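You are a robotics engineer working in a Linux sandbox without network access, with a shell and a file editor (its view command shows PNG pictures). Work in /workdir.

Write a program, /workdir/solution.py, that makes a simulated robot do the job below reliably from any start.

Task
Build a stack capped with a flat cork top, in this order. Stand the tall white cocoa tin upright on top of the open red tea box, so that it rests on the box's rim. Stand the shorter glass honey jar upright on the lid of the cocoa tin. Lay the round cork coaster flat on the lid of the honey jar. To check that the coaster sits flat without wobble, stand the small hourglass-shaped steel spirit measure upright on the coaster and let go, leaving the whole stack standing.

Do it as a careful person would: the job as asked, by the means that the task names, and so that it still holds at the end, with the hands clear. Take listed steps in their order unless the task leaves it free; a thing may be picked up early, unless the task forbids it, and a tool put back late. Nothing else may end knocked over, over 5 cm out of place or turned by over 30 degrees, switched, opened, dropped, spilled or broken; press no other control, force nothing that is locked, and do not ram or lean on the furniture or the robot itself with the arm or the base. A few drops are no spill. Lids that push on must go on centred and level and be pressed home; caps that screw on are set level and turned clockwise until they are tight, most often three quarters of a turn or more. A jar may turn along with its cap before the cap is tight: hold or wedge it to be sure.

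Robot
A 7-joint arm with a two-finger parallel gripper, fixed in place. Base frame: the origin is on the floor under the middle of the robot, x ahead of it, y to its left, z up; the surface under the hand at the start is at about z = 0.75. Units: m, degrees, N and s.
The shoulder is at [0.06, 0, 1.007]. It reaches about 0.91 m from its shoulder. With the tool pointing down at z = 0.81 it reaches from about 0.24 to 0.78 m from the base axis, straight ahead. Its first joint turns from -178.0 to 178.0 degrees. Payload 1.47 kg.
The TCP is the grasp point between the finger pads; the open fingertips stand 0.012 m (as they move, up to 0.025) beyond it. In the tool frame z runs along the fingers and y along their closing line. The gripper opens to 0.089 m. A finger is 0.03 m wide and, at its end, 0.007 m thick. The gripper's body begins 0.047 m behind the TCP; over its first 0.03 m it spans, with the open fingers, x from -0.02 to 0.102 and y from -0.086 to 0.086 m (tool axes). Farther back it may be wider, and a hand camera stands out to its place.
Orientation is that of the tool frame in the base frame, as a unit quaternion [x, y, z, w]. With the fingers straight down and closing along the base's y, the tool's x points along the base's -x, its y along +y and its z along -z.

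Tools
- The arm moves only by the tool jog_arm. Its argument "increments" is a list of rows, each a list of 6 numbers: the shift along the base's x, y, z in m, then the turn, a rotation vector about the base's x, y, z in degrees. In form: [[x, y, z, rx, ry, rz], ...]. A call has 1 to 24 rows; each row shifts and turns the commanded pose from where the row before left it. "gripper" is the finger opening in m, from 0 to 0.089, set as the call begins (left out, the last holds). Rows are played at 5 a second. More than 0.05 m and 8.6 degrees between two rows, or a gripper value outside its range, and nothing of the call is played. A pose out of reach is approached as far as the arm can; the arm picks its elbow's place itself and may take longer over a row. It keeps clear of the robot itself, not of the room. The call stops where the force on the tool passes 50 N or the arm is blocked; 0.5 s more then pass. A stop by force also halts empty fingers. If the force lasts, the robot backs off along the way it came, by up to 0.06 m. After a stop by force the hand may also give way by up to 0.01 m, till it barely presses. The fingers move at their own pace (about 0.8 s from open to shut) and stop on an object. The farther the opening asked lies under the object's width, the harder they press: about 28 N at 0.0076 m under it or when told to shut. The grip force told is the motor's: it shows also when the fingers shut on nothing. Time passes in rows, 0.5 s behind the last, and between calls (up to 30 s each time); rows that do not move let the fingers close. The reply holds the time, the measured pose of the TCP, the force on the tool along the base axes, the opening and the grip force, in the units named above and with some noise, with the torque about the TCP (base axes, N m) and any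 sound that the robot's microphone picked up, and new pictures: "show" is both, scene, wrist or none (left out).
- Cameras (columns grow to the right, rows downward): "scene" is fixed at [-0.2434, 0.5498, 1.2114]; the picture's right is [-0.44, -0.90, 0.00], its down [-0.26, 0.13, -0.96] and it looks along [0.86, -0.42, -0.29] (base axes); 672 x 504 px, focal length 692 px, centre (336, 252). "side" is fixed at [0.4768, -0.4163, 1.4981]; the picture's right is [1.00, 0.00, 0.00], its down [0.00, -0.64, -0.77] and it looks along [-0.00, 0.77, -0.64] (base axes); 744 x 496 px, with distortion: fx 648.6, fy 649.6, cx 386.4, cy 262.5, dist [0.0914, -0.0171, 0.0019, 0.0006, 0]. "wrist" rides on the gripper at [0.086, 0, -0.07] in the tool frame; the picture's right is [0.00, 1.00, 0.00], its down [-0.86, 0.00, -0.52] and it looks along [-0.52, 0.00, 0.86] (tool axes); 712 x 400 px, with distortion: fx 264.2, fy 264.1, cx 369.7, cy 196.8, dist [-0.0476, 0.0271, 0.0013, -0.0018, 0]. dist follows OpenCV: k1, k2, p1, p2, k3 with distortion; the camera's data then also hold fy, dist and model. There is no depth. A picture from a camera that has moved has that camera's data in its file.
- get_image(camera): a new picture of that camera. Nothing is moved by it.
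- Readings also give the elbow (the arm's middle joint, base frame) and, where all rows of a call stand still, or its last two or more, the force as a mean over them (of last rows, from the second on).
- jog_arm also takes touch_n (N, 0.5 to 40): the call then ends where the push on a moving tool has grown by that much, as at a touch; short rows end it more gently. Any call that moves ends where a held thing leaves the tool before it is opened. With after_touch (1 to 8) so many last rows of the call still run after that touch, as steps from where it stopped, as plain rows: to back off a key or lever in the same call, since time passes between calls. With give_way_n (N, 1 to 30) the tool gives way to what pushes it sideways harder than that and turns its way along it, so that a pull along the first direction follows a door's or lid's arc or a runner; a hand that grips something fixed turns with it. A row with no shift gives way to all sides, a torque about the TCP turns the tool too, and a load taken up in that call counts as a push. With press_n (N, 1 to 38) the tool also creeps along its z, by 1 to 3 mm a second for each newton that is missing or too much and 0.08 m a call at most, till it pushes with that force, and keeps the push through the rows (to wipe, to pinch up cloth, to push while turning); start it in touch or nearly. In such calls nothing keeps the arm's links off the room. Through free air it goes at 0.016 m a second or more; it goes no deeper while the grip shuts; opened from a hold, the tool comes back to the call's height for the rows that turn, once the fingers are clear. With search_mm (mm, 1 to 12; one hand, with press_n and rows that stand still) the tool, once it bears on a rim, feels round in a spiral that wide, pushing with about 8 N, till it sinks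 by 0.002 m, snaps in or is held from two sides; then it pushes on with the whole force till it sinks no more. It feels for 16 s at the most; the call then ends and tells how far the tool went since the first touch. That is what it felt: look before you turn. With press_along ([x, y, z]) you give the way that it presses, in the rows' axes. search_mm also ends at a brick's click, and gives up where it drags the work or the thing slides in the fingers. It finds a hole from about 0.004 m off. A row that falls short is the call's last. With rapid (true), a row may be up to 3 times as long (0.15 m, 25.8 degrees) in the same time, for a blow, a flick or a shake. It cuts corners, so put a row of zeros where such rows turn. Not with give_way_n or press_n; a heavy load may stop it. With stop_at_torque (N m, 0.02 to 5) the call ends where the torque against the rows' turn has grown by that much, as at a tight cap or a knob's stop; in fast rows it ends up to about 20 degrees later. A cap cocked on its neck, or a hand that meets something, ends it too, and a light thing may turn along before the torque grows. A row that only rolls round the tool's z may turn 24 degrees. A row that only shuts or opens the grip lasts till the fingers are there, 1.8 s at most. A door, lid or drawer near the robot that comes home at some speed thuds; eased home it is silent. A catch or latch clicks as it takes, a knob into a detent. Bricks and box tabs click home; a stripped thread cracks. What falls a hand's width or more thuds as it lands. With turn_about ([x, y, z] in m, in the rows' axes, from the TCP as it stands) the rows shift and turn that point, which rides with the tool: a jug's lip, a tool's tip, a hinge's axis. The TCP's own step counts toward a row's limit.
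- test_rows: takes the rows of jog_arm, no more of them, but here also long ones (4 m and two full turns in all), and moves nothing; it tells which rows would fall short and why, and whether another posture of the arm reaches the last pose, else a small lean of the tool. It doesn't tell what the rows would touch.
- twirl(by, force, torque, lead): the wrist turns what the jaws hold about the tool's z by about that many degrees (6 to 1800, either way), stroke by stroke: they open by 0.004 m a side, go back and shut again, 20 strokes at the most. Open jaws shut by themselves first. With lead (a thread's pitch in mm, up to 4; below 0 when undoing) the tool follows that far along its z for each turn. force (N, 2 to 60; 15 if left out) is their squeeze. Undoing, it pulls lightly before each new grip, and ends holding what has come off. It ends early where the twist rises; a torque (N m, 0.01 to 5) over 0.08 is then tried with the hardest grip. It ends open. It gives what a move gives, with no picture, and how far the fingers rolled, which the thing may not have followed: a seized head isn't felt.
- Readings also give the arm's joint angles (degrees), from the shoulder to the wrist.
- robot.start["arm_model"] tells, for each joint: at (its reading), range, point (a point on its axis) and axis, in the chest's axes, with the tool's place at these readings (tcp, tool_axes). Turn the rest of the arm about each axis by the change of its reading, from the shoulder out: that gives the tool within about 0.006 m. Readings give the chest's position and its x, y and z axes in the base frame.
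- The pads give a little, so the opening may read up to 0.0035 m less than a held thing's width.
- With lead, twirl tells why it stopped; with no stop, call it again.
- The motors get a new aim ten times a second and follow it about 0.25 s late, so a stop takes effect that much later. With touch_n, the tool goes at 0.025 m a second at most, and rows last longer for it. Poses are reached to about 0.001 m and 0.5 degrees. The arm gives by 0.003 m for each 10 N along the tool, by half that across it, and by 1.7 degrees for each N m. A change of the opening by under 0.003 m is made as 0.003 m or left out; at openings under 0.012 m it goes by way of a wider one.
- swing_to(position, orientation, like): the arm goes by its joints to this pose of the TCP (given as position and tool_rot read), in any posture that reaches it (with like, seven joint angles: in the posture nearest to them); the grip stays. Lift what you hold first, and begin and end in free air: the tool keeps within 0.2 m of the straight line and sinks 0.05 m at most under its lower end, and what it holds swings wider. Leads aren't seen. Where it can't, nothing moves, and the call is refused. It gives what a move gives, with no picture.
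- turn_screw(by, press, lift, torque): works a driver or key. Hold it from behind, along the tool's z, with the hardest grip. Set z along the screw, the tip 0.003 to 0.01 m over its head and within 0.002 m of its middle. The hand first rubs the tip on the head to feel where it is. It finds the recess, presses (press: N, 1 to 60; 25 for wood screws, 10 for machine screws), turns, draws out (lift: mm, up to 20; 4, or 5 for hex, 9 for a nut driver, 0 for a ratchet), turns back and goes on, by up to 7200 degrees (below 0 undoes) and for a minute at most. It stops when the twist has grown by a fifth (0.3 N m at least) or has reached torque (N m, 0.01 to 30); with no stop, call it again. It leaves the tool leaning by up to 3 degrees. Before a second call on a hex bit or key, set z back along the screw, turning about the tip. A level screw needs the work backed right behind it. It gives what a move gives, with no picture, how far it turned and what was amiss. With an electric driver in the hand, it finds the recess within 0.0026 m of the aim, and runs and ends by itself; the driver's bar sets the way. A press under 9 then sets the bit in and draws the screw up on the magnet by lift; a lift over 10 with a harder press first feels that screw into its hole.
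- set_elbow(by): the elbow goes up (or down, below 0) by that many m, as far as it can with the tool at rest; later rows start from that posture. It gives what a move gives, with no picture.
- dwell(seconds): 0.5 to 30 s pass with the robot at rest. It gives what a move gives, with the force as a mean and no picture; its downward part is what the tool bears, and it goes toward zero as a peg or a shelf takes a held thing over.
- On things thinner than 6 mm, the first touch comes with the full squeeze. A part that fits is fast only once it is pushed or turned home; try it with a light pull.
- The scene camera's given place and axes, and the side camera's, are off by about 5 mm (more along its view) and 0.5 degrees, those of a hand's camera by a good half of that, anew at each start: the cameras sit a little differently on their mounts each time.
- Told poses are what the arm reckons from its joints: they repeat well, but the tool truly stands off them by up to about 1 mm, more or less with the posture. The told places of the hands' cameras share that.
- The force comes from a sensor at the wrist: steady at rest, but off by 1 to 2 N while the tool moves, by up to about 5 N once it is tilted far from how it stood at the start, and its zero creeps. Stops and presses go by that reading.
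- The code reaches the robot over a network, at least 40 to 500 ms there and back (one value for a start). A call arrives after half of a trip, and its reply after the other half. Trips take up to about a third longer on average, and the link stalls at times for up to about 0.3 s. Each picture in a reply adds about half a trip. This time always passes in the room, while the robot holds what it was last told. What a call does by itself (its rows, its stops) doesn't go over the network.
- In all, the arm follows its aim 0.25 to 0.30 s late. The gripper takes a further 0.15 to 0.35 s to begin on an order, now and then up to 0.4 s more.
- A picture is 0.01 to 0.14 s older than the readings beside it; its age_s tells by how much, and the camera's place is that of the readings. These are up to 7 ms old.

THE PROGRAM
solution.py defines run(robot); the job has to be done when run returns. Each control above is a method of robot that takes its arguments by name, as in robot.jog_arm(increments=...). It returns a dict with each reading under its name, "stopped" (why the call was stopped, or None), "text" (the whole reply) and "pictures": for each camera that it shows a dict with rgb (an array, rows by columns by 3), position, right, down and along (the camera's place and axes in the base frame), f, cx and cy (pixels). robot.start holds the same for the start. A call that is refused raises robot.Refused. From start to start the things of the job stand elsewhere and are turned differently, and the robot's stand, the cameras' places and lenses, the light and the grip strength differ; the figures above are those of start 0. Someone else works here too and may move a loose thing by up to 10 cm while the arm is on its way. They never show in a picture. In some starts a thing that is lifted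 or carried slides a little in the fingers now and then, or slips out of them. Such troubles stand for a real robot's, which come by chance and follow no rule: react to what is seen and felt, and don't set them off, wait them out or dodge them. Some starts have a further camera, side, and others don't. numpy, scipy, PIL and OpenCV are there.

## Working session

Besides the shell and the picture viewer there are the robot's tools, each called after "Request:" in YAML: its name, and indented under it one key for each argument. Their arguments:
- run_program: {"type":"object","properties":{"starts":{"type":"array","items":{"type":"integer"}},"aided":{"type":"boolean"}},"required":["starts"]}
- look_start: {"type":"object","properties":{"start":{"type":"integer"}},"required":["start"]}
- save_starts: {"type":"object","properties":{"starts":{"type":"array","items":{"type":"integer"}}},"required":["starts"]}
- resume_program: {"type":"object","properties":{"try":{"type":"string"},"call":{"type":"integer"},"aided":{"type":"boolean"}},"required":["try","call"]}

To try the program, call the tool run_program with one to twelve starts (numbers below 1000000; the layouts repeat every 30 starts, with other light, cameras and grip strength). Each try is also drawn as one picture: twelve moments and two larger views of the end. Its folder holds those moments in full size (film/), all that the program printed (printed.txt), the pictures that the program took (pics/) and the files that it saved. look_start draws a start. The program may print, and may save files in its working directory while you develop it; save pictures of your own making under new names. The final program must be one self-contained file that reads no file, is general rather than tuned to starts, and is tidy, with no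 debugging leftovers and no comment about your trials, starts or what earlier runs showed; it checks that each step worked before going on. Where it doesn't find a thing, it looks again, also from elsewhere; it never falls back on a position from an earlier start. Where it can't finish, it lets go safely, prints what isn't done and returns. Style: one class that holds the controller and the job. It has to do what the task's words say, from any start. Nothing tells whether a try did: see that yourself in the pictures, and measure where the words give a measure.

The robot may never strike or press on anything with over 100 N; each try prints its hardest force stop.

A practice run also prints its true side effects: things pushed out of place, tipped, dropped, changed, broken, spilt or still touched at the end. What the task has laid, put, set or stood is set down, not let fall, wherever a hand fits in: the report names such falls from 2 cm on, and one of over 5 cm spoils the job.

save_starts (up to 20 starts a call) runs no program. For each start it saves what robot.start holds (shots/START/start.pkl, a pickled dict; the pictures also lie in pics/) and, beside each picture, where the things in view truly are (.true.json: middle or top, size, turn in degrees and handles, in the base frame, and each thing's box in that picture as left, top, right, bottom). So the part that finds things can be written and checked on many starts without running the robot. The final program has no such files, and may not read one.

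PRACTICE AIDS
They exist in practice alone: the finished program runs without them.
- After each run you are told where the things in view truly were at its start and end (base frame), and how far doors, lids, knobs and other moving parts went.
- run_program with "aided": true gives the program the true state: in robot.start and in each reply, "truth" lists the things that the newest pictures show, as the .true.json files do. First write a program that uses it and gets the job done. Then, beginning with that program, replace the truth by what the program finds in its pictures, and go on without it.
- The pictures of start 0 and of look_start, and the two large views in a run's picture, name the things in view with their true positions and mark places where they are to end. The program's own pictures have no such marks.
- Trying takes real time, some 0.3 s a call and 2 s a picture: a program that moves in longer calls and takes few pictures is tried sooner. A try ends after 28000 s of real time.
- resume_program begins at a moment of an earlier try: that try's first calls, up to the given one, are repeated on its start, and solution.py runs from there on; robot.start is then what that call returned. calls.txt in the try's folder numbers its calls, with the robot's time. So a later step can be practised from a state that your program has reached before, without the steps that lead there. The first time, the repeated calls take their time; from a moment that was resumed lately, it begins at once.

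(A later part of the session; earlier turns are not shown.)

```bash
cd /workdir && ls && wc -l src/*.py && cat dev.py && cat src/00_head.py src/10_base.py src/20_plan.py
```

```text
__pycache__
caps.py
data.py
dev.py
exlib.py
kin.py
layouts.py
maps.py
mm.py
mont.py
ov.py
pics
plotlay.py
remap.py
resume.json
runs
shots
show.sh
solution.py
src
start0
sub.py
summ.py
summ.txt
t1.py
t10.py
t11.py
t12.py
t2.py
t3.py
t4.py
t5.py
t6.py
t7.py
t8.py
t9.py
view
   58 src/00_head.py
  181 src/10_base.py
  107 src/20_plan.py
  220 src/30_vision.py
   41 src/40_room.py
   85 src/50_motion.py
   98 src/60_look.py
  129 src/70_job.py
  919 total
import glob,numpy as np,types,sys
def source(debug=True):
    s=''.join(open(f).read() for f in sorted(glob.glob('/workdir/src/*.py')))
    if not debug: s=''.join(l for l in s.splitlines(True) if '# DEBUG' not in l)
    return s
def build():
    m=types.ModuleType('sol'); exec(compile(source(),'sol','exec'),m.__dict__); return m
WRAP='''

_run=run
def run(robot):
    import pickle,traceback
    np.set_printoptions(suppress=True,linewidth=170)
    log=[]; box={}
    class Spy:
        start=robot.start; Refused=robot.Refused
        def __getattr__(s,k):
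            f=getattr(robot,k)
            def g(**a):
                r=f(**a); b=box['b']
                log.append((k,a,r,dict(held=b.held,places=dict(b.places),mount_error=b.mount_error.copy(),stacked=list(b.stacked))))
                extra={x:y for x,y in a.items() if x in('gripper','touch_n','show')}
                print('  #%d'%len(log),k[:5],len(a.get('increments',[])),extra,'t',r['time'],r['position'],np.round(r['joint angles']).astype(int),'F',r['wrist_force'],'T',r['ft_torque'],'o',r['opening'],r['stopped'] or '',[l for l in r['text'].splitlines() if 'sound' in l or 'heard' in l] or '')
                return r
            return g
    import os,json
    if 'arm_model' not in robot.start or robot.start['time']>0:
        cfg=json.load(open('/workdir/resume.json')); st,old,_=pickle.load(open('/workdir/runs/%s/log.pkl'%cfg['try'],'rb'))
        Spy.start=st; box['b']=b=StackBuilder(Spy()); log+=old[:cfg['call']]
        b.mount_error=log[-1][3]['mount_error']
        for k,a,r,s in log:
            b.held=s['held']
            b.footprints+=[(n,p) for n,p in s['places'].items() if not any(p is q for _,q in b.footprints)]
            if 'wrist' in r['pictures']: b.carve(b.make_view(r))
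        b.places=dict(s['places']); b.stacked=list(s['stacked']); b.reading=robot.start; b.update_room()
        if cfg.get('code'): exec(cfg['code'],globals(),dict(b=b))
    else: box['b']=b=StackBuilder(Spy())
    import contextlib
    with open('dbg.txt','w') as f, contextlib.redirect_stdout(f):
        try: b.build()
        except Exception: print('CRASH',traceback.format_exc())
    print(' '.join(l.strip()[:90] for l in open('dbg.txt') if l.startswith(('Setback','CRASH','Not done'))))
    pickle.dump((Spy.start,log,b.clutter),open('log.pkl','wb'))
'''
if __name__=='__main__':
    final='final' in sys.argv
    open('/workdir/solution.py','w').write(source(False) if final else source()+WRAP)
"""Stack a cocoa tin, a honey jar, a cork coaster and a spirit measure on a tea box."""
from collections import namedtuple
from types import SimpleNamespace

import cv2
import numpy as np
from scipy import ndimage
from scipy.optimize import least_squares
from scipy.spatial.transform import Rotation

TABLE = 0.75
UP = np.array([0.0, 0.0, 1.0])
OPEN = 0.089

BOX, TIN, JAR, COASTER, MEASURE = "tea box", "cocoa tin", "honey jar", "coaster", "spirit measure"
STACK = [BOX, TIN, JAR, COASTER, MEASURE]

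# radius: of the top outline; skirt: how far that outline goes down; body: the widest radius;
# width, depth: where the fingers hold it, under its top; colour: how its top looks from above.
Shape = namedtuple("Shape", "radius skirt body height width depth colour")
SHAPES = {
    BOX: Shape(None, 0.0, 0.043, 0.078, None, None, "dark"),
    TIN: Shape(0.040, 0.018, 0.043, 0.129, 0.085, 0.016, "gold"),
    JAR: Shape(0.0286, 0.014, 0.035, 0.099, 0.070, 0.030, "gold"),
    COASTER: Shape(0.0495, 0.005, 0.050, 0.006, 0.006, 0.003, "cork"),
    MEASURE: Shape(0.021, 0.0, 0.022, 0.088, 0.042, 0.008, "dark"),
}
BOX_RIM = (0.064, 0.0255)  # half length and half width
PINCH_OPENING = 0.036  # for going over and under the coaster's edge
PINCH_REACH = 0.061  # from the TCP to the middle of the pinched coaster
PEDESTAL = 0.025  # radius of what the coaster lies on

# Spheres that cover the arm: last joint that moves it, x, y, z from the shoulder at zero angles, radius.
ARM_SPHERES = np.array([
    (1, 0, 0, 0.1, 0.075), (1, 0, 0, 0.18, 0.06), (2, 0.03, 0, 0.24, 0.06),
    (2, 0.053, 0.05, 0.293, 0.06), (2, 0.053, -0.05, 0.293, 0.06),
    (3, -0.01, 0.05, 0.36, 0.06), (3, -0.01, -0.05, 0.36, 0.06), (3, -0.025, 0, 0.42, 0.05),
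    (4, -0.025, 0, 0.47, 0.048), (4, -0.025, -0.01, 0.515, 0.048),
    (4, -0.025, -0.05, 0.57, 0.042), (4, -0.025, -0.05, 0.636, 0.05),
    (5, -0.025, 0.015, 0.636, 0.055), (5, -0.063, 0, 0.636, 0.05),
    (5, -0.101, 0, 0.63, 0.052), (5, -0.101, 0, 0.675, 0.046), (5, -0.101, 0, 0.715, 0.046)])
# Spheres that cover the hand: share of the opening that adds to y, x, y, z in the tool frame, radius.
HAND_SPHERES = np.array(
    [(0, -0.042, 0, -0.1, 0.032), (0, 0.087, 0, -0.083, 0.028), (0, 0.055, 0, -0.108, 0.018)]
    + [(side * share, 0, side * y, z, radius) for side in (-1, 1) for share, y, z, radius in (
        (0, 0.02, -0.135, 0.04), (0, 0.02, -0.1, 0.04), (0, 0.028, -0.068, 0.031),
        (0.35, 0.033, -0.048, 0.022), (0.5, 0.004, -0.01, 0.017), (0.5, 0.004, 0.01, 0.017))])
# Joint angles within which the arm neither stretches straight nor folds onto itself.
WORKING_RANGE = np.radians([(-175, 175), (-116, 118), (-100, 100), (28, 165), (-175, 175), (-85, 170), (-175, 175)])
MAST = (-0.115, 0.175, 0.02)  # x, y and radius of the mast on the robot's stand

# The map of the room: its cell, its lowest corner and its cells along x, y and z.
CELL, MAP_CORNER, MAP_SIZE = 0.01, np.array([-0.3, -0.8, TABLE + 0.01]), (140, 180, 46)


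class StackBuilder:
    """Controller and job. A thing's place is [x, y, z of its top, yaw]; a setback is a RuntimeError."""

    def __init__(self, robot):
        self.robot = robot
        self.reading = robot.start
        self.random = np.random.default_rng(0)
        self.load_arm(robot.start)

        position, rotation = self.pose_of(robot.start)
        self.mount = rotation.T @ (robot.start["pictures"]["wrist"]["position"] - position)
        self.mount_error = np.zeros(6)

        self.voxels = np.moveaxis(np.indices(MAP_SIZE, np.float32), 0, -1) * CELL + MAP_CORNER
        self.free = np.zeros(MAP_SIZE, bool)
        self.table = np.ones(MAP_SIZE[:2], np.uint8)
        self.seen = np.zeros(MAP_SIZE, int)
        self.footprints = []
        self.clutter = np.full(MAP_SIZE[:2], TABLE)
        self.room_distance = np.ones(MAP_SIZE)

        self.places = {}
        self.stacked = [BOX]
        self.held = None

    # ------------------------------------------------------------------ geometry

    @staticmethod
    def pose_of(reading):
        return np.array(reading["position"]), Rotation.from_quat(reading["tool_rot"]).as_matrix()

    @property
    def pose(self):
        return self.pose_of(self.reading)

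    @property
    def joints(self):
        return np.radians(self.reading["joint angles"])

    @staticmethod
    def tool_axes(azimuth, pitch, roll=0.0):
        """Tool orientations (degrees): pitch 0 points down, 90 along the azimuth; roll 0 has the camera in front."""
        angles = np.stack(np.broadcast_arrays(azimuth, 180 - np.asarray(pitch), 180 + np.asarray(roll)), axis=-1)
        return Rotation.from_euler("ZYZ", angles, degrees=True).as_matrix()

    @staticmethod
    def turned(rotation, turn):
        return Rotation.from_rotvec(turn).as_matrix() @ rotation

    @staticmethod
    def turn_between(rotation, goal):
        return Rotation.from_matrix(goal @ np.swapaxes(rotation, -1, -2)).as_rotvec()

    def azimuth_of(self, point):
        return np.degrees(np.arctan2(point[..., 1] - self.shoulder[1], point[..., 0] - self.shoulder[0]))

    @staticmethod
    def fingertip(opening):
        """How far the fingertips stand beyond the TCP; they advance as they shut."""
        return 0.025 - 0.013 * (opening / OPEN) ** 2.5

    @staticmethod
    def side_distance(name, place, points):
        """Level distances of points from a thing's side; the box counts as a rounded bar."""
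        offset = points[..., :2] - place[:2]
        if name == BOX:
            along = np.array([np.cos(place[3]), np.sin(place[3])])
            offset = offset - np.clip(offset @ along, -0.04, 0.04)[..., None] * along
        return np.linalg.norm(offset, axis=-1) - SHAPES[name].body

    @staticmethod
    def cells(points):
        """The map's indices of points, given with or without their heights."""
        return tuple(np.clip(np.round((values - low) / CELL).astype(int), 0, size - 1)
                     for values, low, size in zip(np.moveaxis(points, -1, 0), MAP_CORNER, MAP_SIZE))

    def held_rims(self):
        """Points round the top and then round the foot of the held thing, in the tool frame."""
        shape, angle = SHAPES[self.held.name], np.linspace(0, 2 * np.pi, 24)
        ring = (shape.body + 0.003) * np.c_[np.cos(angle), np.sin(angle), 0 * angle]
        return np.r_[ring + 0.002 * UP, ring - (shape.height + 0.002) * UP] @ self.held.axes.T + self.held.top

    # ------------------------------------------------------------------ the arm's model

    def load_arm(self, start):
        model = start["arm_model"]
        chest, origin = np.array(start["chest axes"]).T, np.array(start["chest position"])
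        self.model_joints = np.radians(model["at"])
        self.pivots = np.array(model["point"]) @ chest.T + origin
        self.spins = np.array(model["axis"]) @ chest.T
        self.spins /= np.linalg.norm(self.spins, axis=1, keepdims=True)
        self.model_tcp = chest @ model["tcp"] + origin
        self.model_tool = Rotation.from_matrix(chest @ np.array(model["tool_axes"]).T).as_matrix()
        self.shoulder = self.pivots[0]

        self.sphere_links = ARM_SPHERES[:, 0].astype(int)
        turns, shifts = (part[0, self.sphere_links] for part in self.link_motions(np.zeros((1, 7))))
        self.sphere_centres = np.einsum("kji,kj->ki", turns, self.shoulder + ARM_SPHERES[:, 1:4] @ chest.T - shifts)

    def link_motions(self, joints):
        """Each link's turn and shift from the modelled posture, for many postures at once."""
        turn, shift, turns, shifts = np.eye(3), 0.0, [], []
        for angle, spin, pivot in zip((joints - self.model_joints).T, self.spins, self.pivots):
            cross, angle = np.cross(np.eye(3), spin), angle[:, None, None]
            after = turn @ (np.eye(3) + np.sin(angle) * cross + (1 - np.cos(angle)) * (cross @ cross))
            turn, shift = after, shift + (turn - after) @ pivot
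            turns.append(turn)
            shifts.append(shift)
        return np.stack(turns, axis=1), np.stack(shifts, axis=1)

    def forward(self, joints):
        """The tool's positions, orientations and Jacobians in these postures."""
        turns, shifts = self.link_motions(joints)
        position = turns[:, 6] @ self.model_tcp + shifts[:, 6]
        spins = np.einsum("nkij,kj->nki", turns, self.spins)
        pivots = np.einsum("nkij,kj->nki", turns, self.pivots) + shifts
        jacobian = np.concatenate([np.cross(spins, position[:, None] - pivots), spins], axis=2)
        return position, turns[:, 6] @ self.model_tool, jacobian.transpose(0, 2, 1)

    def inverse(self, joints, position, rotation, rounds):
        """The nearest postures that reach the poses, and whether they do."""
        for _ in range(rounds):
            now, axes, jacobian = self.forward(joints)
            error = np.c_[position - now, self.turn_between(axes, rotation)]
            transposed = jacobian.transpose(0, 2, 1)
            step = (transposed @ np.linalg.solve(jacobian @ transposed + 1e-4 * np.eye(6), error[..., None]))[..., 0]
            step /= np.maximum(1, np.abs(step).max(axis=1, keepdims=True) / 0.4)
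            joints = np.clip(joints + step, *WORKING_RANGE.T)
        return joints, np.linalg.norm(error, axis=1) < 0.002

    def clearance(self, joints, opening, touching=()):
        """The least gap round the arm in each posture; the hand may meet the things named in touching."""
        turns, shifts = self.link_motions(joints)
        arm = np.einsum("nkij,kj->nki", turns[:, self.sphere_links], self.sphere_centres) + shifts[:, self.sphere_links]
        hand = HAND_SPHERES[:, 1:] + np.outer(HAND_SPHERES[:, 0], [0, opening, 0, 0])
        if self.held:
            hand = np.r_[hand, np.c_[self.held_rims()[-24::2], np.zeros(12)]]
        links, radii = np.r_[self.sphere_links, [6] * len(hand)], np.r_[ARM_SPHERES[:, 4], hand[:, 3]]
        hand = (hand[:, :3] @ self.model_tool.T + self.model_tcp) @ turns[:, 6].transpose(0, 2, 1) + shifts[:, 6, None]
        points = np.concatenate([arm, hand], axis=1)

        gaps = np.minimum(self.room_distance[self.cells(points)], points[..., 2] - TABLE + 0.015)
        gaps = np.minimum(gaps, np.linalg.norm(points[..., :2] - MAST[:2], axis=-1) - MAST[2])
        column = np.linalg.norm(points[..., :2] - self.shoulder[:2], axis=-1)
        column = np.hypot(column, np.maximum(points[..., 2] - self.shoulder[2] - 0.05, 0)) - 0.1
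        gaps = np.where(links > 3, np.minimum(gaps, column), gaps)
        for name, place in self.places.items():
            if self.held and name == self.held.name:
                continue
            side, above = self.side_distance(name, place, points), points[..., 2] - place[2]
            gap = np.hypot(np.maximum(side, 0), np.maximum(above, 0))
            gaps = np.where((links == 6) & (name in touching), gaps, np.minimum(gaps, gap))
        return (gaps - radii).min(axis=1)

    def strain(self, joints, opening, touching=()):
        """A cost for each posture: it grows near obstacles and joint limits, and is infinite at them."""
        gap = self.clearance(joints, opening, touching)
        margin = np.minimum(joints - WORKING_RANGE[:, 0], WORKING_RANGE[:, 1] - joints).min(axis=1)
        cost = 6 * np.maximum(1 - gap / 0.05, 0) ** 2 + 2 * np.maximum(1 - margin / 0.4, 0) ** 2 + 0.3 * joints[:, 2] ** 2
        return np.where((gap > 0.004) & (margin > 0.03), cost, np.inf)

    def postures(self, positions, rotations, seeds):
        """Postures that reach the poses, from several seeds each, and the pose that each belongs to."""
        index = np.repeat(np.arange(len(positions)), seeds)
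        spread = np.radians([30, 20, 35, 20, 150, 80, 150]) * self.random.uniform(-1, 1, (len(index), 7))
        spread[::seeds] = 0
        joints = np.radians([0, 0, 0, 95, 0, 55, 0]) + spread
        joints[:, 0] += np.radians(self.azimuth_of(positions))[index]
        joints, reached = self.inverse(joints, positions[index], rotations[index], 35)
        return joints[reached], index[reached]

    def trace(self, joints, position, rotation, opening, touching=()):
        """Follow straight strokes from postures to poses: the postures at their ends and their worst strain."""
        start, axes, _ = self.forward(joints)
        turn = self.turn_between(axes, rotation)
        length = max(np.linalg.norm(position - start, axis=1).max() / 0.03, np.linalg.norm(turn, axis=1).max() / 0.15)
        cost = np.zeros(len(joints))
        for share in np.linspace(0, 1, int(length) + 2)[1:]:
            before = joints
            joints, reached = self.inverse(joints, start + share * (position - start), self.turned(axes, share * turn), 3)
            smooth = reached & (np.abs(joints - before).max(axis=1) < 0.35)
            cost = np.maximum(cost, np.where(smooth, self.strain(joints, opening, touching), np.inf))
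        return joints, cost

    # ------------------------------------------------------------------ planning

    @staticmethod
    def grip_point(name, place, rotation):
        """Where the TCP is when the tool, turned like this, holds the thing at this place."""
        shape, fingers = SHAPES[name], rotation[..., 2]
        if name == COASTER:
            return place[:3] - shape.depth * UP - PINCH_REACH * fingers
        steep = -fingers[..., 2:]
        palm_limit = (0.041 - shape.radius * np.sqrt(1 - np.minimum(steep ** 2, 1))) / steep
        return place[:3] - np.minimum(shape.depth, palm_limit) * UP

    def approach_point(self, name, rotation):
        """Where the TCP ends its approach: for the coaster, with the edge just over the lower finger."""
        place, fingers = self.places[name], rotation[..., 2]
        point = self.grip_point(name, place, rotation)
        if name == COASTER:
            point = point + SHAPES[name].body * (fingers - self.levelled(rotation)[..., 2]) + 0.007 * UP
        return point

    def levelled(self, rotation):
        """These orientations, tipped so that the fingers lie level."""
        fingers = rotation[..., 2]
        axis = np.cross(fingers, UP)
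        return self.turned(rotation, axis / np.linalg.norm(axis, axis=-1, keepdims=True) * np.arcsin(-fingers[..., 2:]))

    def destination(self, name):
        """The thing's place on top of the stack."""
        return self.places[self.stacked[-1]] + [0, 0, SHAPES[name].height, 0]

    def carry_top(self, name):
        """How high the thing's top is carried, so that its foot clears all that is on its way."""
        way = np.linspace(self.places[name][:2], self.destination(name)[:2], 30)
        tops = [ndimage.maximum_filter(self.clutter, 11)[self.cells(way)].max()]
        tops += [place[2] for other, place in self.places.items()
                 if other != name and self.side_distance(other, place, way).min() < SHAPES[name].body + 0.04]
        return max(tops) + SHAPES[name].height + (0.08 if name == COASTER else 0.04)

    @staticmethod
    def open_width(name):
        return PINCH_OPENING if name == COASTER else OPEN

    def rate_carries(self, name, joints):
        """For postures that hold the lifted thing: the cost and the end orientation of the best way onto the stack."""
        turns = np.radians(np.arange(-160, 161, 20))
        count, opening, place = len(joints), self.open_width(name), self.destination(name)
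        joints, turns = np.repeat(joints, len(turns), axis=0), np.tile(turns, count)
        lifted, rotation, _ = self.forward(joints)
        rotation = self.turned(rotation, turns[:, None] * UP)
        goal = self.grip_point(name, place, rotation)
        joints, cost = self.trace(joints, np.c_[goal[:, :2], lifted[:, 2]], rotation, opening, [name])
        for position in (goal, goal - 0.09 * rotation[..., 2]):
            joints, more = self.trace(joints, position, rotation, opening, self.stacked + [name])
            cost = np.maximum(cost, more)
        cost = (cost + 0.15 * np.abs(turns)).reshape(count, -1)
        return cost.min(axis=1), rotation.reshape(count, -1, 3, 3)[np.arange(count), cost.argmin(axis=1)]

    def lifted_pose(self, name, position, rotation):
        """The pose in which the thing, gripped at this pose, is ready to be carried."""
        rise = self.carry_top(name) - self.places[name][2]
        return position + rise * UP, self.levelled(rotation) if name == COASTER else rotation

    def plan_pick(self, name):
        """The best grip from which the thing also gets onto the stack: its orientation and the posture above it."""
        if name == COASTER:
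            choices = np.meshgrid(np.arange(0, 360, 10), [78, 71, 64, 57], [-90, 90])
        else:
            choices = np.meshgrid(np.arange(0, 360, 15), [0, 18, 35, 50] + [62] * (name != TIN), [0])
        azimuth, pitch, roll = (choice.ravel() for choice in choices)
        rotations, opening = self.tool_axes(azimuth, pitch, roll), self.open_width(name)
        points = self.approach_point(name, rotations)
        joints, index = self.postures(points, rotations, 8)
        bias = (90 - pitch) / 12 if name == COASTER else (pitch / 45) ** 2
        cost = self.strain(joints, opening, [name])
        keep = np.flatnonzero(np.isfinite(cost))
        if not len(keep):
            return None
        joints, index, cost = joints[keep], index[keep], cost[keep]
        point, rotation = points[index], rotations[index]

        standoff = point - self.standoff(name) * rotation[..., 2]
        above, way_in = self.trace(joints, standoff, rotation, opening, [name])
        above, way_down = self.trace(above, standoff + (0.14 if name == COASTER else 0.05) * UP, rotation, opening, [name])
        lifted, way_up = self.trace(joints, *self.lifted_pose(name, point, rotation), opening, [name])
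        cost = np.max([cost, way_in, way_down, way_up], axis=0) + bias[index]
        cost += 0.05 * np.abs(above - self.joints).sum(axis=1)

        order = np.argsort(cost)[:np.isfinite(cost).sum()]
        order = order[np.sort(np.unique(index[order] * 2 + (joints[order, 4] > 0), return_index=True)[1])]
        best, best_cost = None, np.inf
        for first in range(0, len(order), 30):
            batch = order[first:first + 30]
            if cost[batch[0]] >= best_cost:
                break
            total = cost[batch] + self.rate_carries(name, lifted[batch])[0]
            if total.min() < best_cost:
                best, best_cost = batch[total.argmin()], total.min()
        if best is None:
            return None
        print("PLAN", name, "cost %.2f %.2f" % (best_cost, cost[best]), azimuth[index[best]], pitch[index[best]], roll[index[best]], np.degrees(joints[best]).round())  # DEBUG
        return rotation[best], above[best]

    @staticmethod
    def standoff(name):
        """How far before the end of its approach the hand takes its last look."""
        return 0.04 if name == COASTER else 0.075
```

```bash
cd /workdir && cat src/30_vision.py src/40_room.py
```

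```text
    # ------------------------------------------------------------------ pictures

    def make_view(self, reading, camera="wrist"):
        """A picture with its camera's data, white-balanced on the table, and its colour cues."""
        shot = reading["pictures"][camera]
        view = SimpleNamespace(
            on_hand=camera == "wrist",
            axes=np.array([shot["right"], shot["down"], shot["along"]]).T,
            origin=np.array(shot["position"], float),
            focal=np.array([shot["f"], shot.get("fy", shot["f"])]),
            centre=np.array([shot["cx"], shot["cy"]]),
            dist=shot.get("dist", np.zeros(5)),
            usable=np.ones(shot["rgb"].shape[:2], np.uint8))
        if view.on_hand:
            view.position, view.rotation = self.pose_of(reading)
            view.origin = view.position + view.rotation @ self.mount
            self.mask_hand(view, reading["opening"])

        rgb = shot["rgb"].astype(np.float32)
        sample = rgb[::3, ::3][view.usable[::3, ::3] > 0]
        sample = sample[np.ptp(sample, axis=1) < 0.25 * sample.max(axis=1)]
        sample = sample[sample.mean(axis=1) >= np.percentile(sample.mean(axis=1), 40)]
        unclipped = sample[sample.max(axis=1) <= max(250, sample.max(axis=1).min())]
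        white = np.median(unclipped, axis=0)
        view.rgb = rgb / (white / white.mean() * np.median(sample))

        hue, saturation, value = cv2.split(cv2.cvtColor(view.rgb, cv2.COLOR_RGB2HSV))
        band = self.band
        view.glare = (rgb.min(axis=2) > 225).astype(np.float32)
        view.cues = {
            "gold": np.maximum(band(hue, 34, 39, 60, 66) * band(saturation, 0.25, 0.5), 0.4 * view.glare),
            "cork": band(hue, 20, 26, 37, 42) * band(saturation, 0.2, 0.33, 0.62, 0.75),
            "dark": 1 - band(value, 0.45, 0.85),
            "red": band((hue + 180) % 360, 155, 165, 190, 197) * band(saturation, 0.2, 0.4)}
        return view

    @staticmethod
    def band(values, *corners):
        """Soft test: 0 to 1 between the first two corners, back to 0 between the last two."""
        return np.interp(values, corners, (0, 1, 1, 0)[:len(corners)]).astype(np.float32)

    def mask_hand(self, view, opening):
        """Blank the fingers, the palm and the held thing in a view of the hand camera."""
        half, tip = opening / 2, self.fingertip(opening) + 0.003
        parts = [[(x, y, z) for x in (-0.03, 0.029) for y in (-0.07, 0.07) for z in (-0.045, -0.06)]]
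        for side in (-1, 1):
            inner = side * (half - 0.004)
            parts.append([(x, y, z) for x in (-0.019, 0.019) for y, z in (
                (inner, tip), (inner, -0.05), (side * (half + 0.013), tip), (side * (half + 0.02), -0.05))])
            parts.append([(x, y, z) for x in (-0.019, 0.019) for y, z in (
                (inner, tip - 0.035), (inner, -0.05), (side * (half + 0.02), tip - 0.035), (side * 0.09, -0.047))])
        if self.held:
            parts.append(self.held_rims())
        for part in parts:
            pixels = np.clip(self.project(view, part @ view.rotation.T + view.position), -3000, 3000).astype(np.int32)
            cv2.fillConvexPoly(view.usable, cv2.convexHull(pixels), 0)

    def camera_pose(self, view):
        """Place and axes of a view's camera, with the hand camera's mounting error taken out."""
        if not view.on_hand:
            return view.origin, view.axes
        return (view.origin + view.axes @ self.mount_error[:3],
                view.axes @ cv2.Rodrigues(self.mount_error[3:])[0])

    def project(self, view, points):
        origin, axes = self.camera_pose(view)
        local = (points - origin) @ axes
        depth = np.maximum(local[..., 2], 1e-3)
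        x, y = local[..., 0] / depth, local[..., 1] / depth
        r2 = np.minimum(x * x + y * y, 4.0)
        k1, k2, p1, p2, k3 = view.dist
        radial = 1 + r2 * (k1 + r2 * (k2 + r2 * k3))
        bent = np.stack([x * radial + 2 * p1 * x * y + p2 * (r2 + 2 * x * x),
                         y * radial + 2 * p2 * x * y + p1 * (r2 + 2 * y * y)], axis=-1)
        return bent * view.focal + view.centre

    @staticmethod
    def sample(image, pixels):
        """The image's values at a 2-D array of pixel places; 0 outside of it."""
        return cv2.remap(image, np.clip(pixels, -9, 9000).astype(np.float32), None, cv2.INTER_LINEAR)

    # ------------------------------------------------------------------ finding things

    @staticmethod
    def outline(name, yaw=0.0):
        """Points round a thing's top, from its middle, and their outward normals."""
        if name == BOX:
            length, width = BOX_RIM
            along, across = np.linspace(-0.85, 0.85, 20) * length, np.linspace(-0.7, 0.7, 12) * width
            points = np.r_[along + 1j * width, along - 1j * width, length + 1j * across, -length + 1j * across]
            normals = np.repeat([1j, -1j, 1, -1], [20, 20, 12, 12])
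        else:
            normals = np.exp(2j * np.pi * np.arange(64) / 64)
            points = SHAPES[name].radius * normals
        return [np.c_[z.real, z.imag, np.zeros(len(z))] for z in (points * np.exp(1j * yaw), normals * np.exp(1j * yaw))]

    def top_view(self, views, colour, grid):
        """Edge directions and a colour cue, averaged over the views, on a level grid of points."""
        total, weights = np.zeros(grid.shape[:2] + (3,), np.float32), np.zeros(grid.shape[:2], np.float32)
        for view in views:
            pixels = self.project(view, grid)
            ray = grid - view.origin
            weight = cv2.erode(self.sample(view.usable, pixels), np.ones((5, 5))) * ray[..., 2] ** 2
            weight = (weight / np.sum(ray ** 2, axis=-1) ** 2).astype(np.float32)
            flat = cv2.GaussianBlur(self.sample(view.rgb, pixels), (0, 0), 0.8)
            gx, gy = (cv2.Sobel(flat, -1, dx, 1 - dx, scale=0.125) for dx in (1, 0))
            xx, yy, xy = (cv2.GaussianBlur((a * b).mean(axis=2), (0, 0), 0.8) for a, b in ((gx, gx), (gy, gy), (gx, gy)))
            energy = xx + yy + 0.035 ** 2
            layers = [(xx - yy) / energy, 2 * xy / energy, self.sample(view.cues[colour], pixels)]
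            total += np.dstack(layers) * weight[..., None]
            weights += weight
        return cv2.split(total / (weights[..., None] + 0.05))

    def search(self, name, views, centre, span, tops, step=0.002):
        """The place within span of centre that looks most like the thing, and its score (0 to 1)."""
        half = int(0.09 / step)
        offsets = np.arange(-int(span / step) - half, int(span / step) + half + 1) * step
        best, best_place = -1.0, None
        for top in tops:
            grid = np.dstack(np.meshgrid(centre[0] + offsets, centre[1] + offsets) + (np.full((len(offsets),) * 2, top),))
            cos2, sin2, cue = self.top_view(views, SHAPES[name].colour, grid)
            for yaw in np.radians(np.arange(0, 180, 5)) if name == BOX else [0.0]:
                points, normals = self.outline(name, yaw)
                turn = 2 * np.arctan2(normals[:, 1], normals[:, 0])

                def gather(field, where, weights):
                    kernel = np.zeros((2 * half + 1,) * 2, np.float32)
                    cells = np.round(where[:, :2] / step).astype(int) + half
                    np.add.at(kernel, (cells[:, 1], cells[:, 0]), weights / len(where))
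                    return cv2.matchTemplate(field, kernel, cv2.TM_CCORR)

                edges = gather(cos2, points, np.cos(turn)) + gather(sin2, points, np.sin(turn))
                inside = gather(cue, np.r_[points - 0.004 * normals, 0.6 * points], 1.0)
                outside = gather(cue, points + 0.014 * normals, 1.0)
                score = np.sqrt(np.maximum(edges, 0) * np.maximum(inside - 0.5 * outside, 0))
                row, column = np.unravel_index(score.argmax(), score.shape)
                if score[row, column] > best:
                    best, best_place = score[row, column], np.r_[grid[row + half, column + half], yaw]
        return best_place, float(best)

    def match_outline(self, name, place, view, reach):
        """Edges in a view within reach (m) of the thing's outline, and how many were looked for."""
        shape = SHAPES[name]
        points, normals = self.outline(name, place[3])
        points += place[:3]
        facing = np.sum(normals * (self.camera_pose(view)[0] - points), axis=1) > 0
        glaring = self.sample(view.glare, self.project(view, points - 0.002 * normals)[None])[0] > 0.5
        glaring &= shape.colour == "gold"
        drop = shape.skirt * (facing & ~glaring)
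        points[:, 2] -= drop
        pixels = self.project(view, points)
        tangent = self.project(view, points + 0.001 * np.cross(UP, normals)) - pixels
        across = tangent[:, ::-1] * [1, -1] / (np.linalg.norm(tangent, axis=1, keepdims=True) + 1e-9)
        across *= np.sign(np.sum(across * (self.project(view, points + 0.001 * normals) - pixels), axis=1))[:, None]

        limit = np.clip(reach * view.focal[0] / np.linalg.norm(place[:3] - view.origin), 2, 25)
        steps = np.arange(-np.ceil(limit) - 1, np.ceil(limit) + 1.1, 0.5)
        line = pixels[:, None] + steps[:, None] * across[:, None]
        visible = self.sample(view.usable, line).min(axis=1) > 0
        mix = np.where(glaring[:, None], [0, 0, -2], [1, 1, 1] if shape.colour == "dark" else [-1.5, -0.5, 2])
        profile = np.einsum("nkc,nc->nk", self.sample(view.rgb, line), mix / 3)
        slope = ndimage.gaussian_filter1d(profile, 1.5, axis=1, order=1, mode="nearest") * 2
        peak = 1 + (slope * np.exp(-0.4 * (steps / limit) ** 2))[:, 1:-1].argmax(axis=1)
        before, at, after = (slope[np.arange(len(peak)), peak + k] for k in (-1, 0, 1))
        shift = np.clip(0.5 * (after - before) / np.maximum(2 * at - before - after, 1e-6), -1, 1)
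        edge = pixels + (steps[peak] + 0.5 * shift)[:, None] * across
        good = visible & (at > 0.02)
        return SimpleNamespace(name=name, view=view, index=np.flatnonzero(good), drop=drop[good],
                               edge=edge[good], across=across[good], sought=visible.sum())

    def misfit(self, match, place):
        """Distances (px) of the matched edges from the outline of a thing at this place."""
        points = self.outline(match.name, place[3])[0][match.index] + place[:3] - match.drop[:, None] * UP
        return np.sum((self.project(match.view, points) - match.edge) * match.across, axis=1)

    def refine(self, places, views, calibrate=False):
        """Fit things' places to the edges in the views; calibrating also fits the camera's mount."""
        names = list(places)
        first = np.concatenate([places[name] for name in names] + [np.zeros(6)] * calibrate)
        sigma = np.concatenate([[0.03, 0.03, (0.02 if name == COASTER else 0.001) if calibrate else 0.0001, 0.5] for name in names]
                               + [[0.003] * 3, [0.005] * 3] * calibrate)
        guess = first.copy()
        if calibrate:
            guess[-6:] = self.mount_error

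        def unpack(values):
            if calibrate:
                self.mount_error = values[-6:].copy()
            return {name: values[4 * i:4 * i + 4].copy() for i, name in enumerate(names)}

        def residuals(values, matches, softness):
            now = unpack(values)
            errors = np.concatenate([self.misfit(match, now[match.name]) for match in matches] + [[]])
            return np.r_[errors / np.sqrt(1 + np.abs(errors) / softness) ** 1.5, (values - first) / sigma]

        for reach, softness in ((0.008, 3.0), (0.004, 1.5), (0.003, 1.0)):
            matches = [self.match_outline(name, place, view, reach)
                       for name, place in unpack(guess).items() for view in views]
            matches = [match for match in matches if len(match.index) >= max(12, 0.5 * match.sought)]
            guess = least_squares(residuals, guess, x_scale=sigma, max_nfev=12, args=(matches, softness)).x
        return unpack(guess)

    def support(self, name, place, view):
        """How many outline points a view can show, and the share of them that lie on an edge."""
        match = self.match_outline(name, place, view, 0.005)
        tolerance = max(1.2, 0.0015 * view.focal[0] / np.linalg.norm(place[:3] - view.origin))
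        return match.sought, np.sum(np.abs(self.misfit(match, place)) < tolerance) / max(match.sought, 1)


    def align_on_fingers(self, views):
        """Shift the hand camera's mount sideways so that the open fingers appear round the TCP."""
        across, edges = np.arange(0.036, 0.054, 0.0002), []
        for side in (-1, 1):
            strip = np.array([[(x, side * y, 0.012) for y in across] for x in np.linspace(-0.008, 0.008, 7)])
            profiles = [self.sample(view.rgb, self.project(view, strip @ view.rotation.T + view.position)).mean(axis=(0, 2))
                        for view in views]
            edges.append(across[ndimage.gaussian_filter1d(np.median(profiles, axis=0), 2, order=1).argmin()])
        print("FINGERS", edges, self.mount_error)  # DEBUG
        if abs(sum(edges) - OPEN) < 0.004:
            self.mount_error[0] -= (edges[1] - edges[0]) / 2

    # ------------------------------------------------------------------ the room

    def carve(self, view):
        """Mark as free all that lies between a view's camera and bare table."""
        smooth = cv2.GaussianBlur(view.rgb, (0, 0), 1.3)
        grey = smooth.mean(axis=2)
        slope = np.hypot(*(cv2.Sobel(smooth, -1, dx, 1 - dx, scale=0.125) for dx in (0, 1))).max(axis=2)
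        plain = (np.ptp(smooth, axis=2) < 0.09 * grey) & (slope < 0.026) & (grey > 0.35) & (view.usable > 0)
        plain = cv2.morphologyEx(plain.astype(np.uint8), cv2.MORPH_OPEN, cv2.getStructuringElement(cv2.MORPH_ELLIPSE, (13, 13)))
        pixels = self.project(view, self.voxels.reshape(-1, MAP_SIZE[2], 3))
        self.free |= self.sample(self.largest_part(plain), pixels).reshape(MAP_SIZE) > 0
        self.seen += self.sample(view.usable, pixels).reshape(MAP_SIZE)

    @staticmethod
    def largest_part(mask):
        labels = ndimage.label(mask)[0]
        return (labels == 1 + np.bincount(labels.ravel(), minlength=2)[1:].argmax()).astype(np.uint8)

    @staticmethod
    def hull_of(mask):
        return cv2.fillConvexPoly(np.zeros_like(mask), cv2.convexHull(cv2.findNonZero(mask)), 1)

    def update_room(self, tallest=0.3):
        """Heights of the clutter, and distances from it and from all that lies beyond the table."""
        ground, levels = self.voxels[:, :, 0], self.voxels[0, 0, :, 2]
        table = self.largest_part(self.free[..., 0])
        if not table.any():
            raise RuntimeError("the table is not in view")
        room = self.hull_of(table | (np.linalg.norm(ground[..., :2] - self.shoulder[:2], axis=-1) < 0.3))
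        self.table = self.hull_of(table)
        covered = cv2.erode(self.table, np.ones((7, 7))) > table
        for name, place in self.footprints:
            covered &= self.side_distance(name, place, ground) > 0.025

        rooted = np.cumprod(~self.free, axis=2, dtype=bool)
        loose = ~self.free & (self.seen > 1) & (levels < TABLE + 0.17)
        heights = np.where(rooted | loose, levels, TABLE).max(axis=2)
        self.clutter = ndimage.grey_opening(np.where(covered, np.minimum(heights, TABLE + tallest), TABLE), 3)
        solid = (levels <= self.clutter[..., None]) | (room == 0)[..., None]
        self.room_distance = ndimage.distance_transform_edt(~solid) * CELL
```

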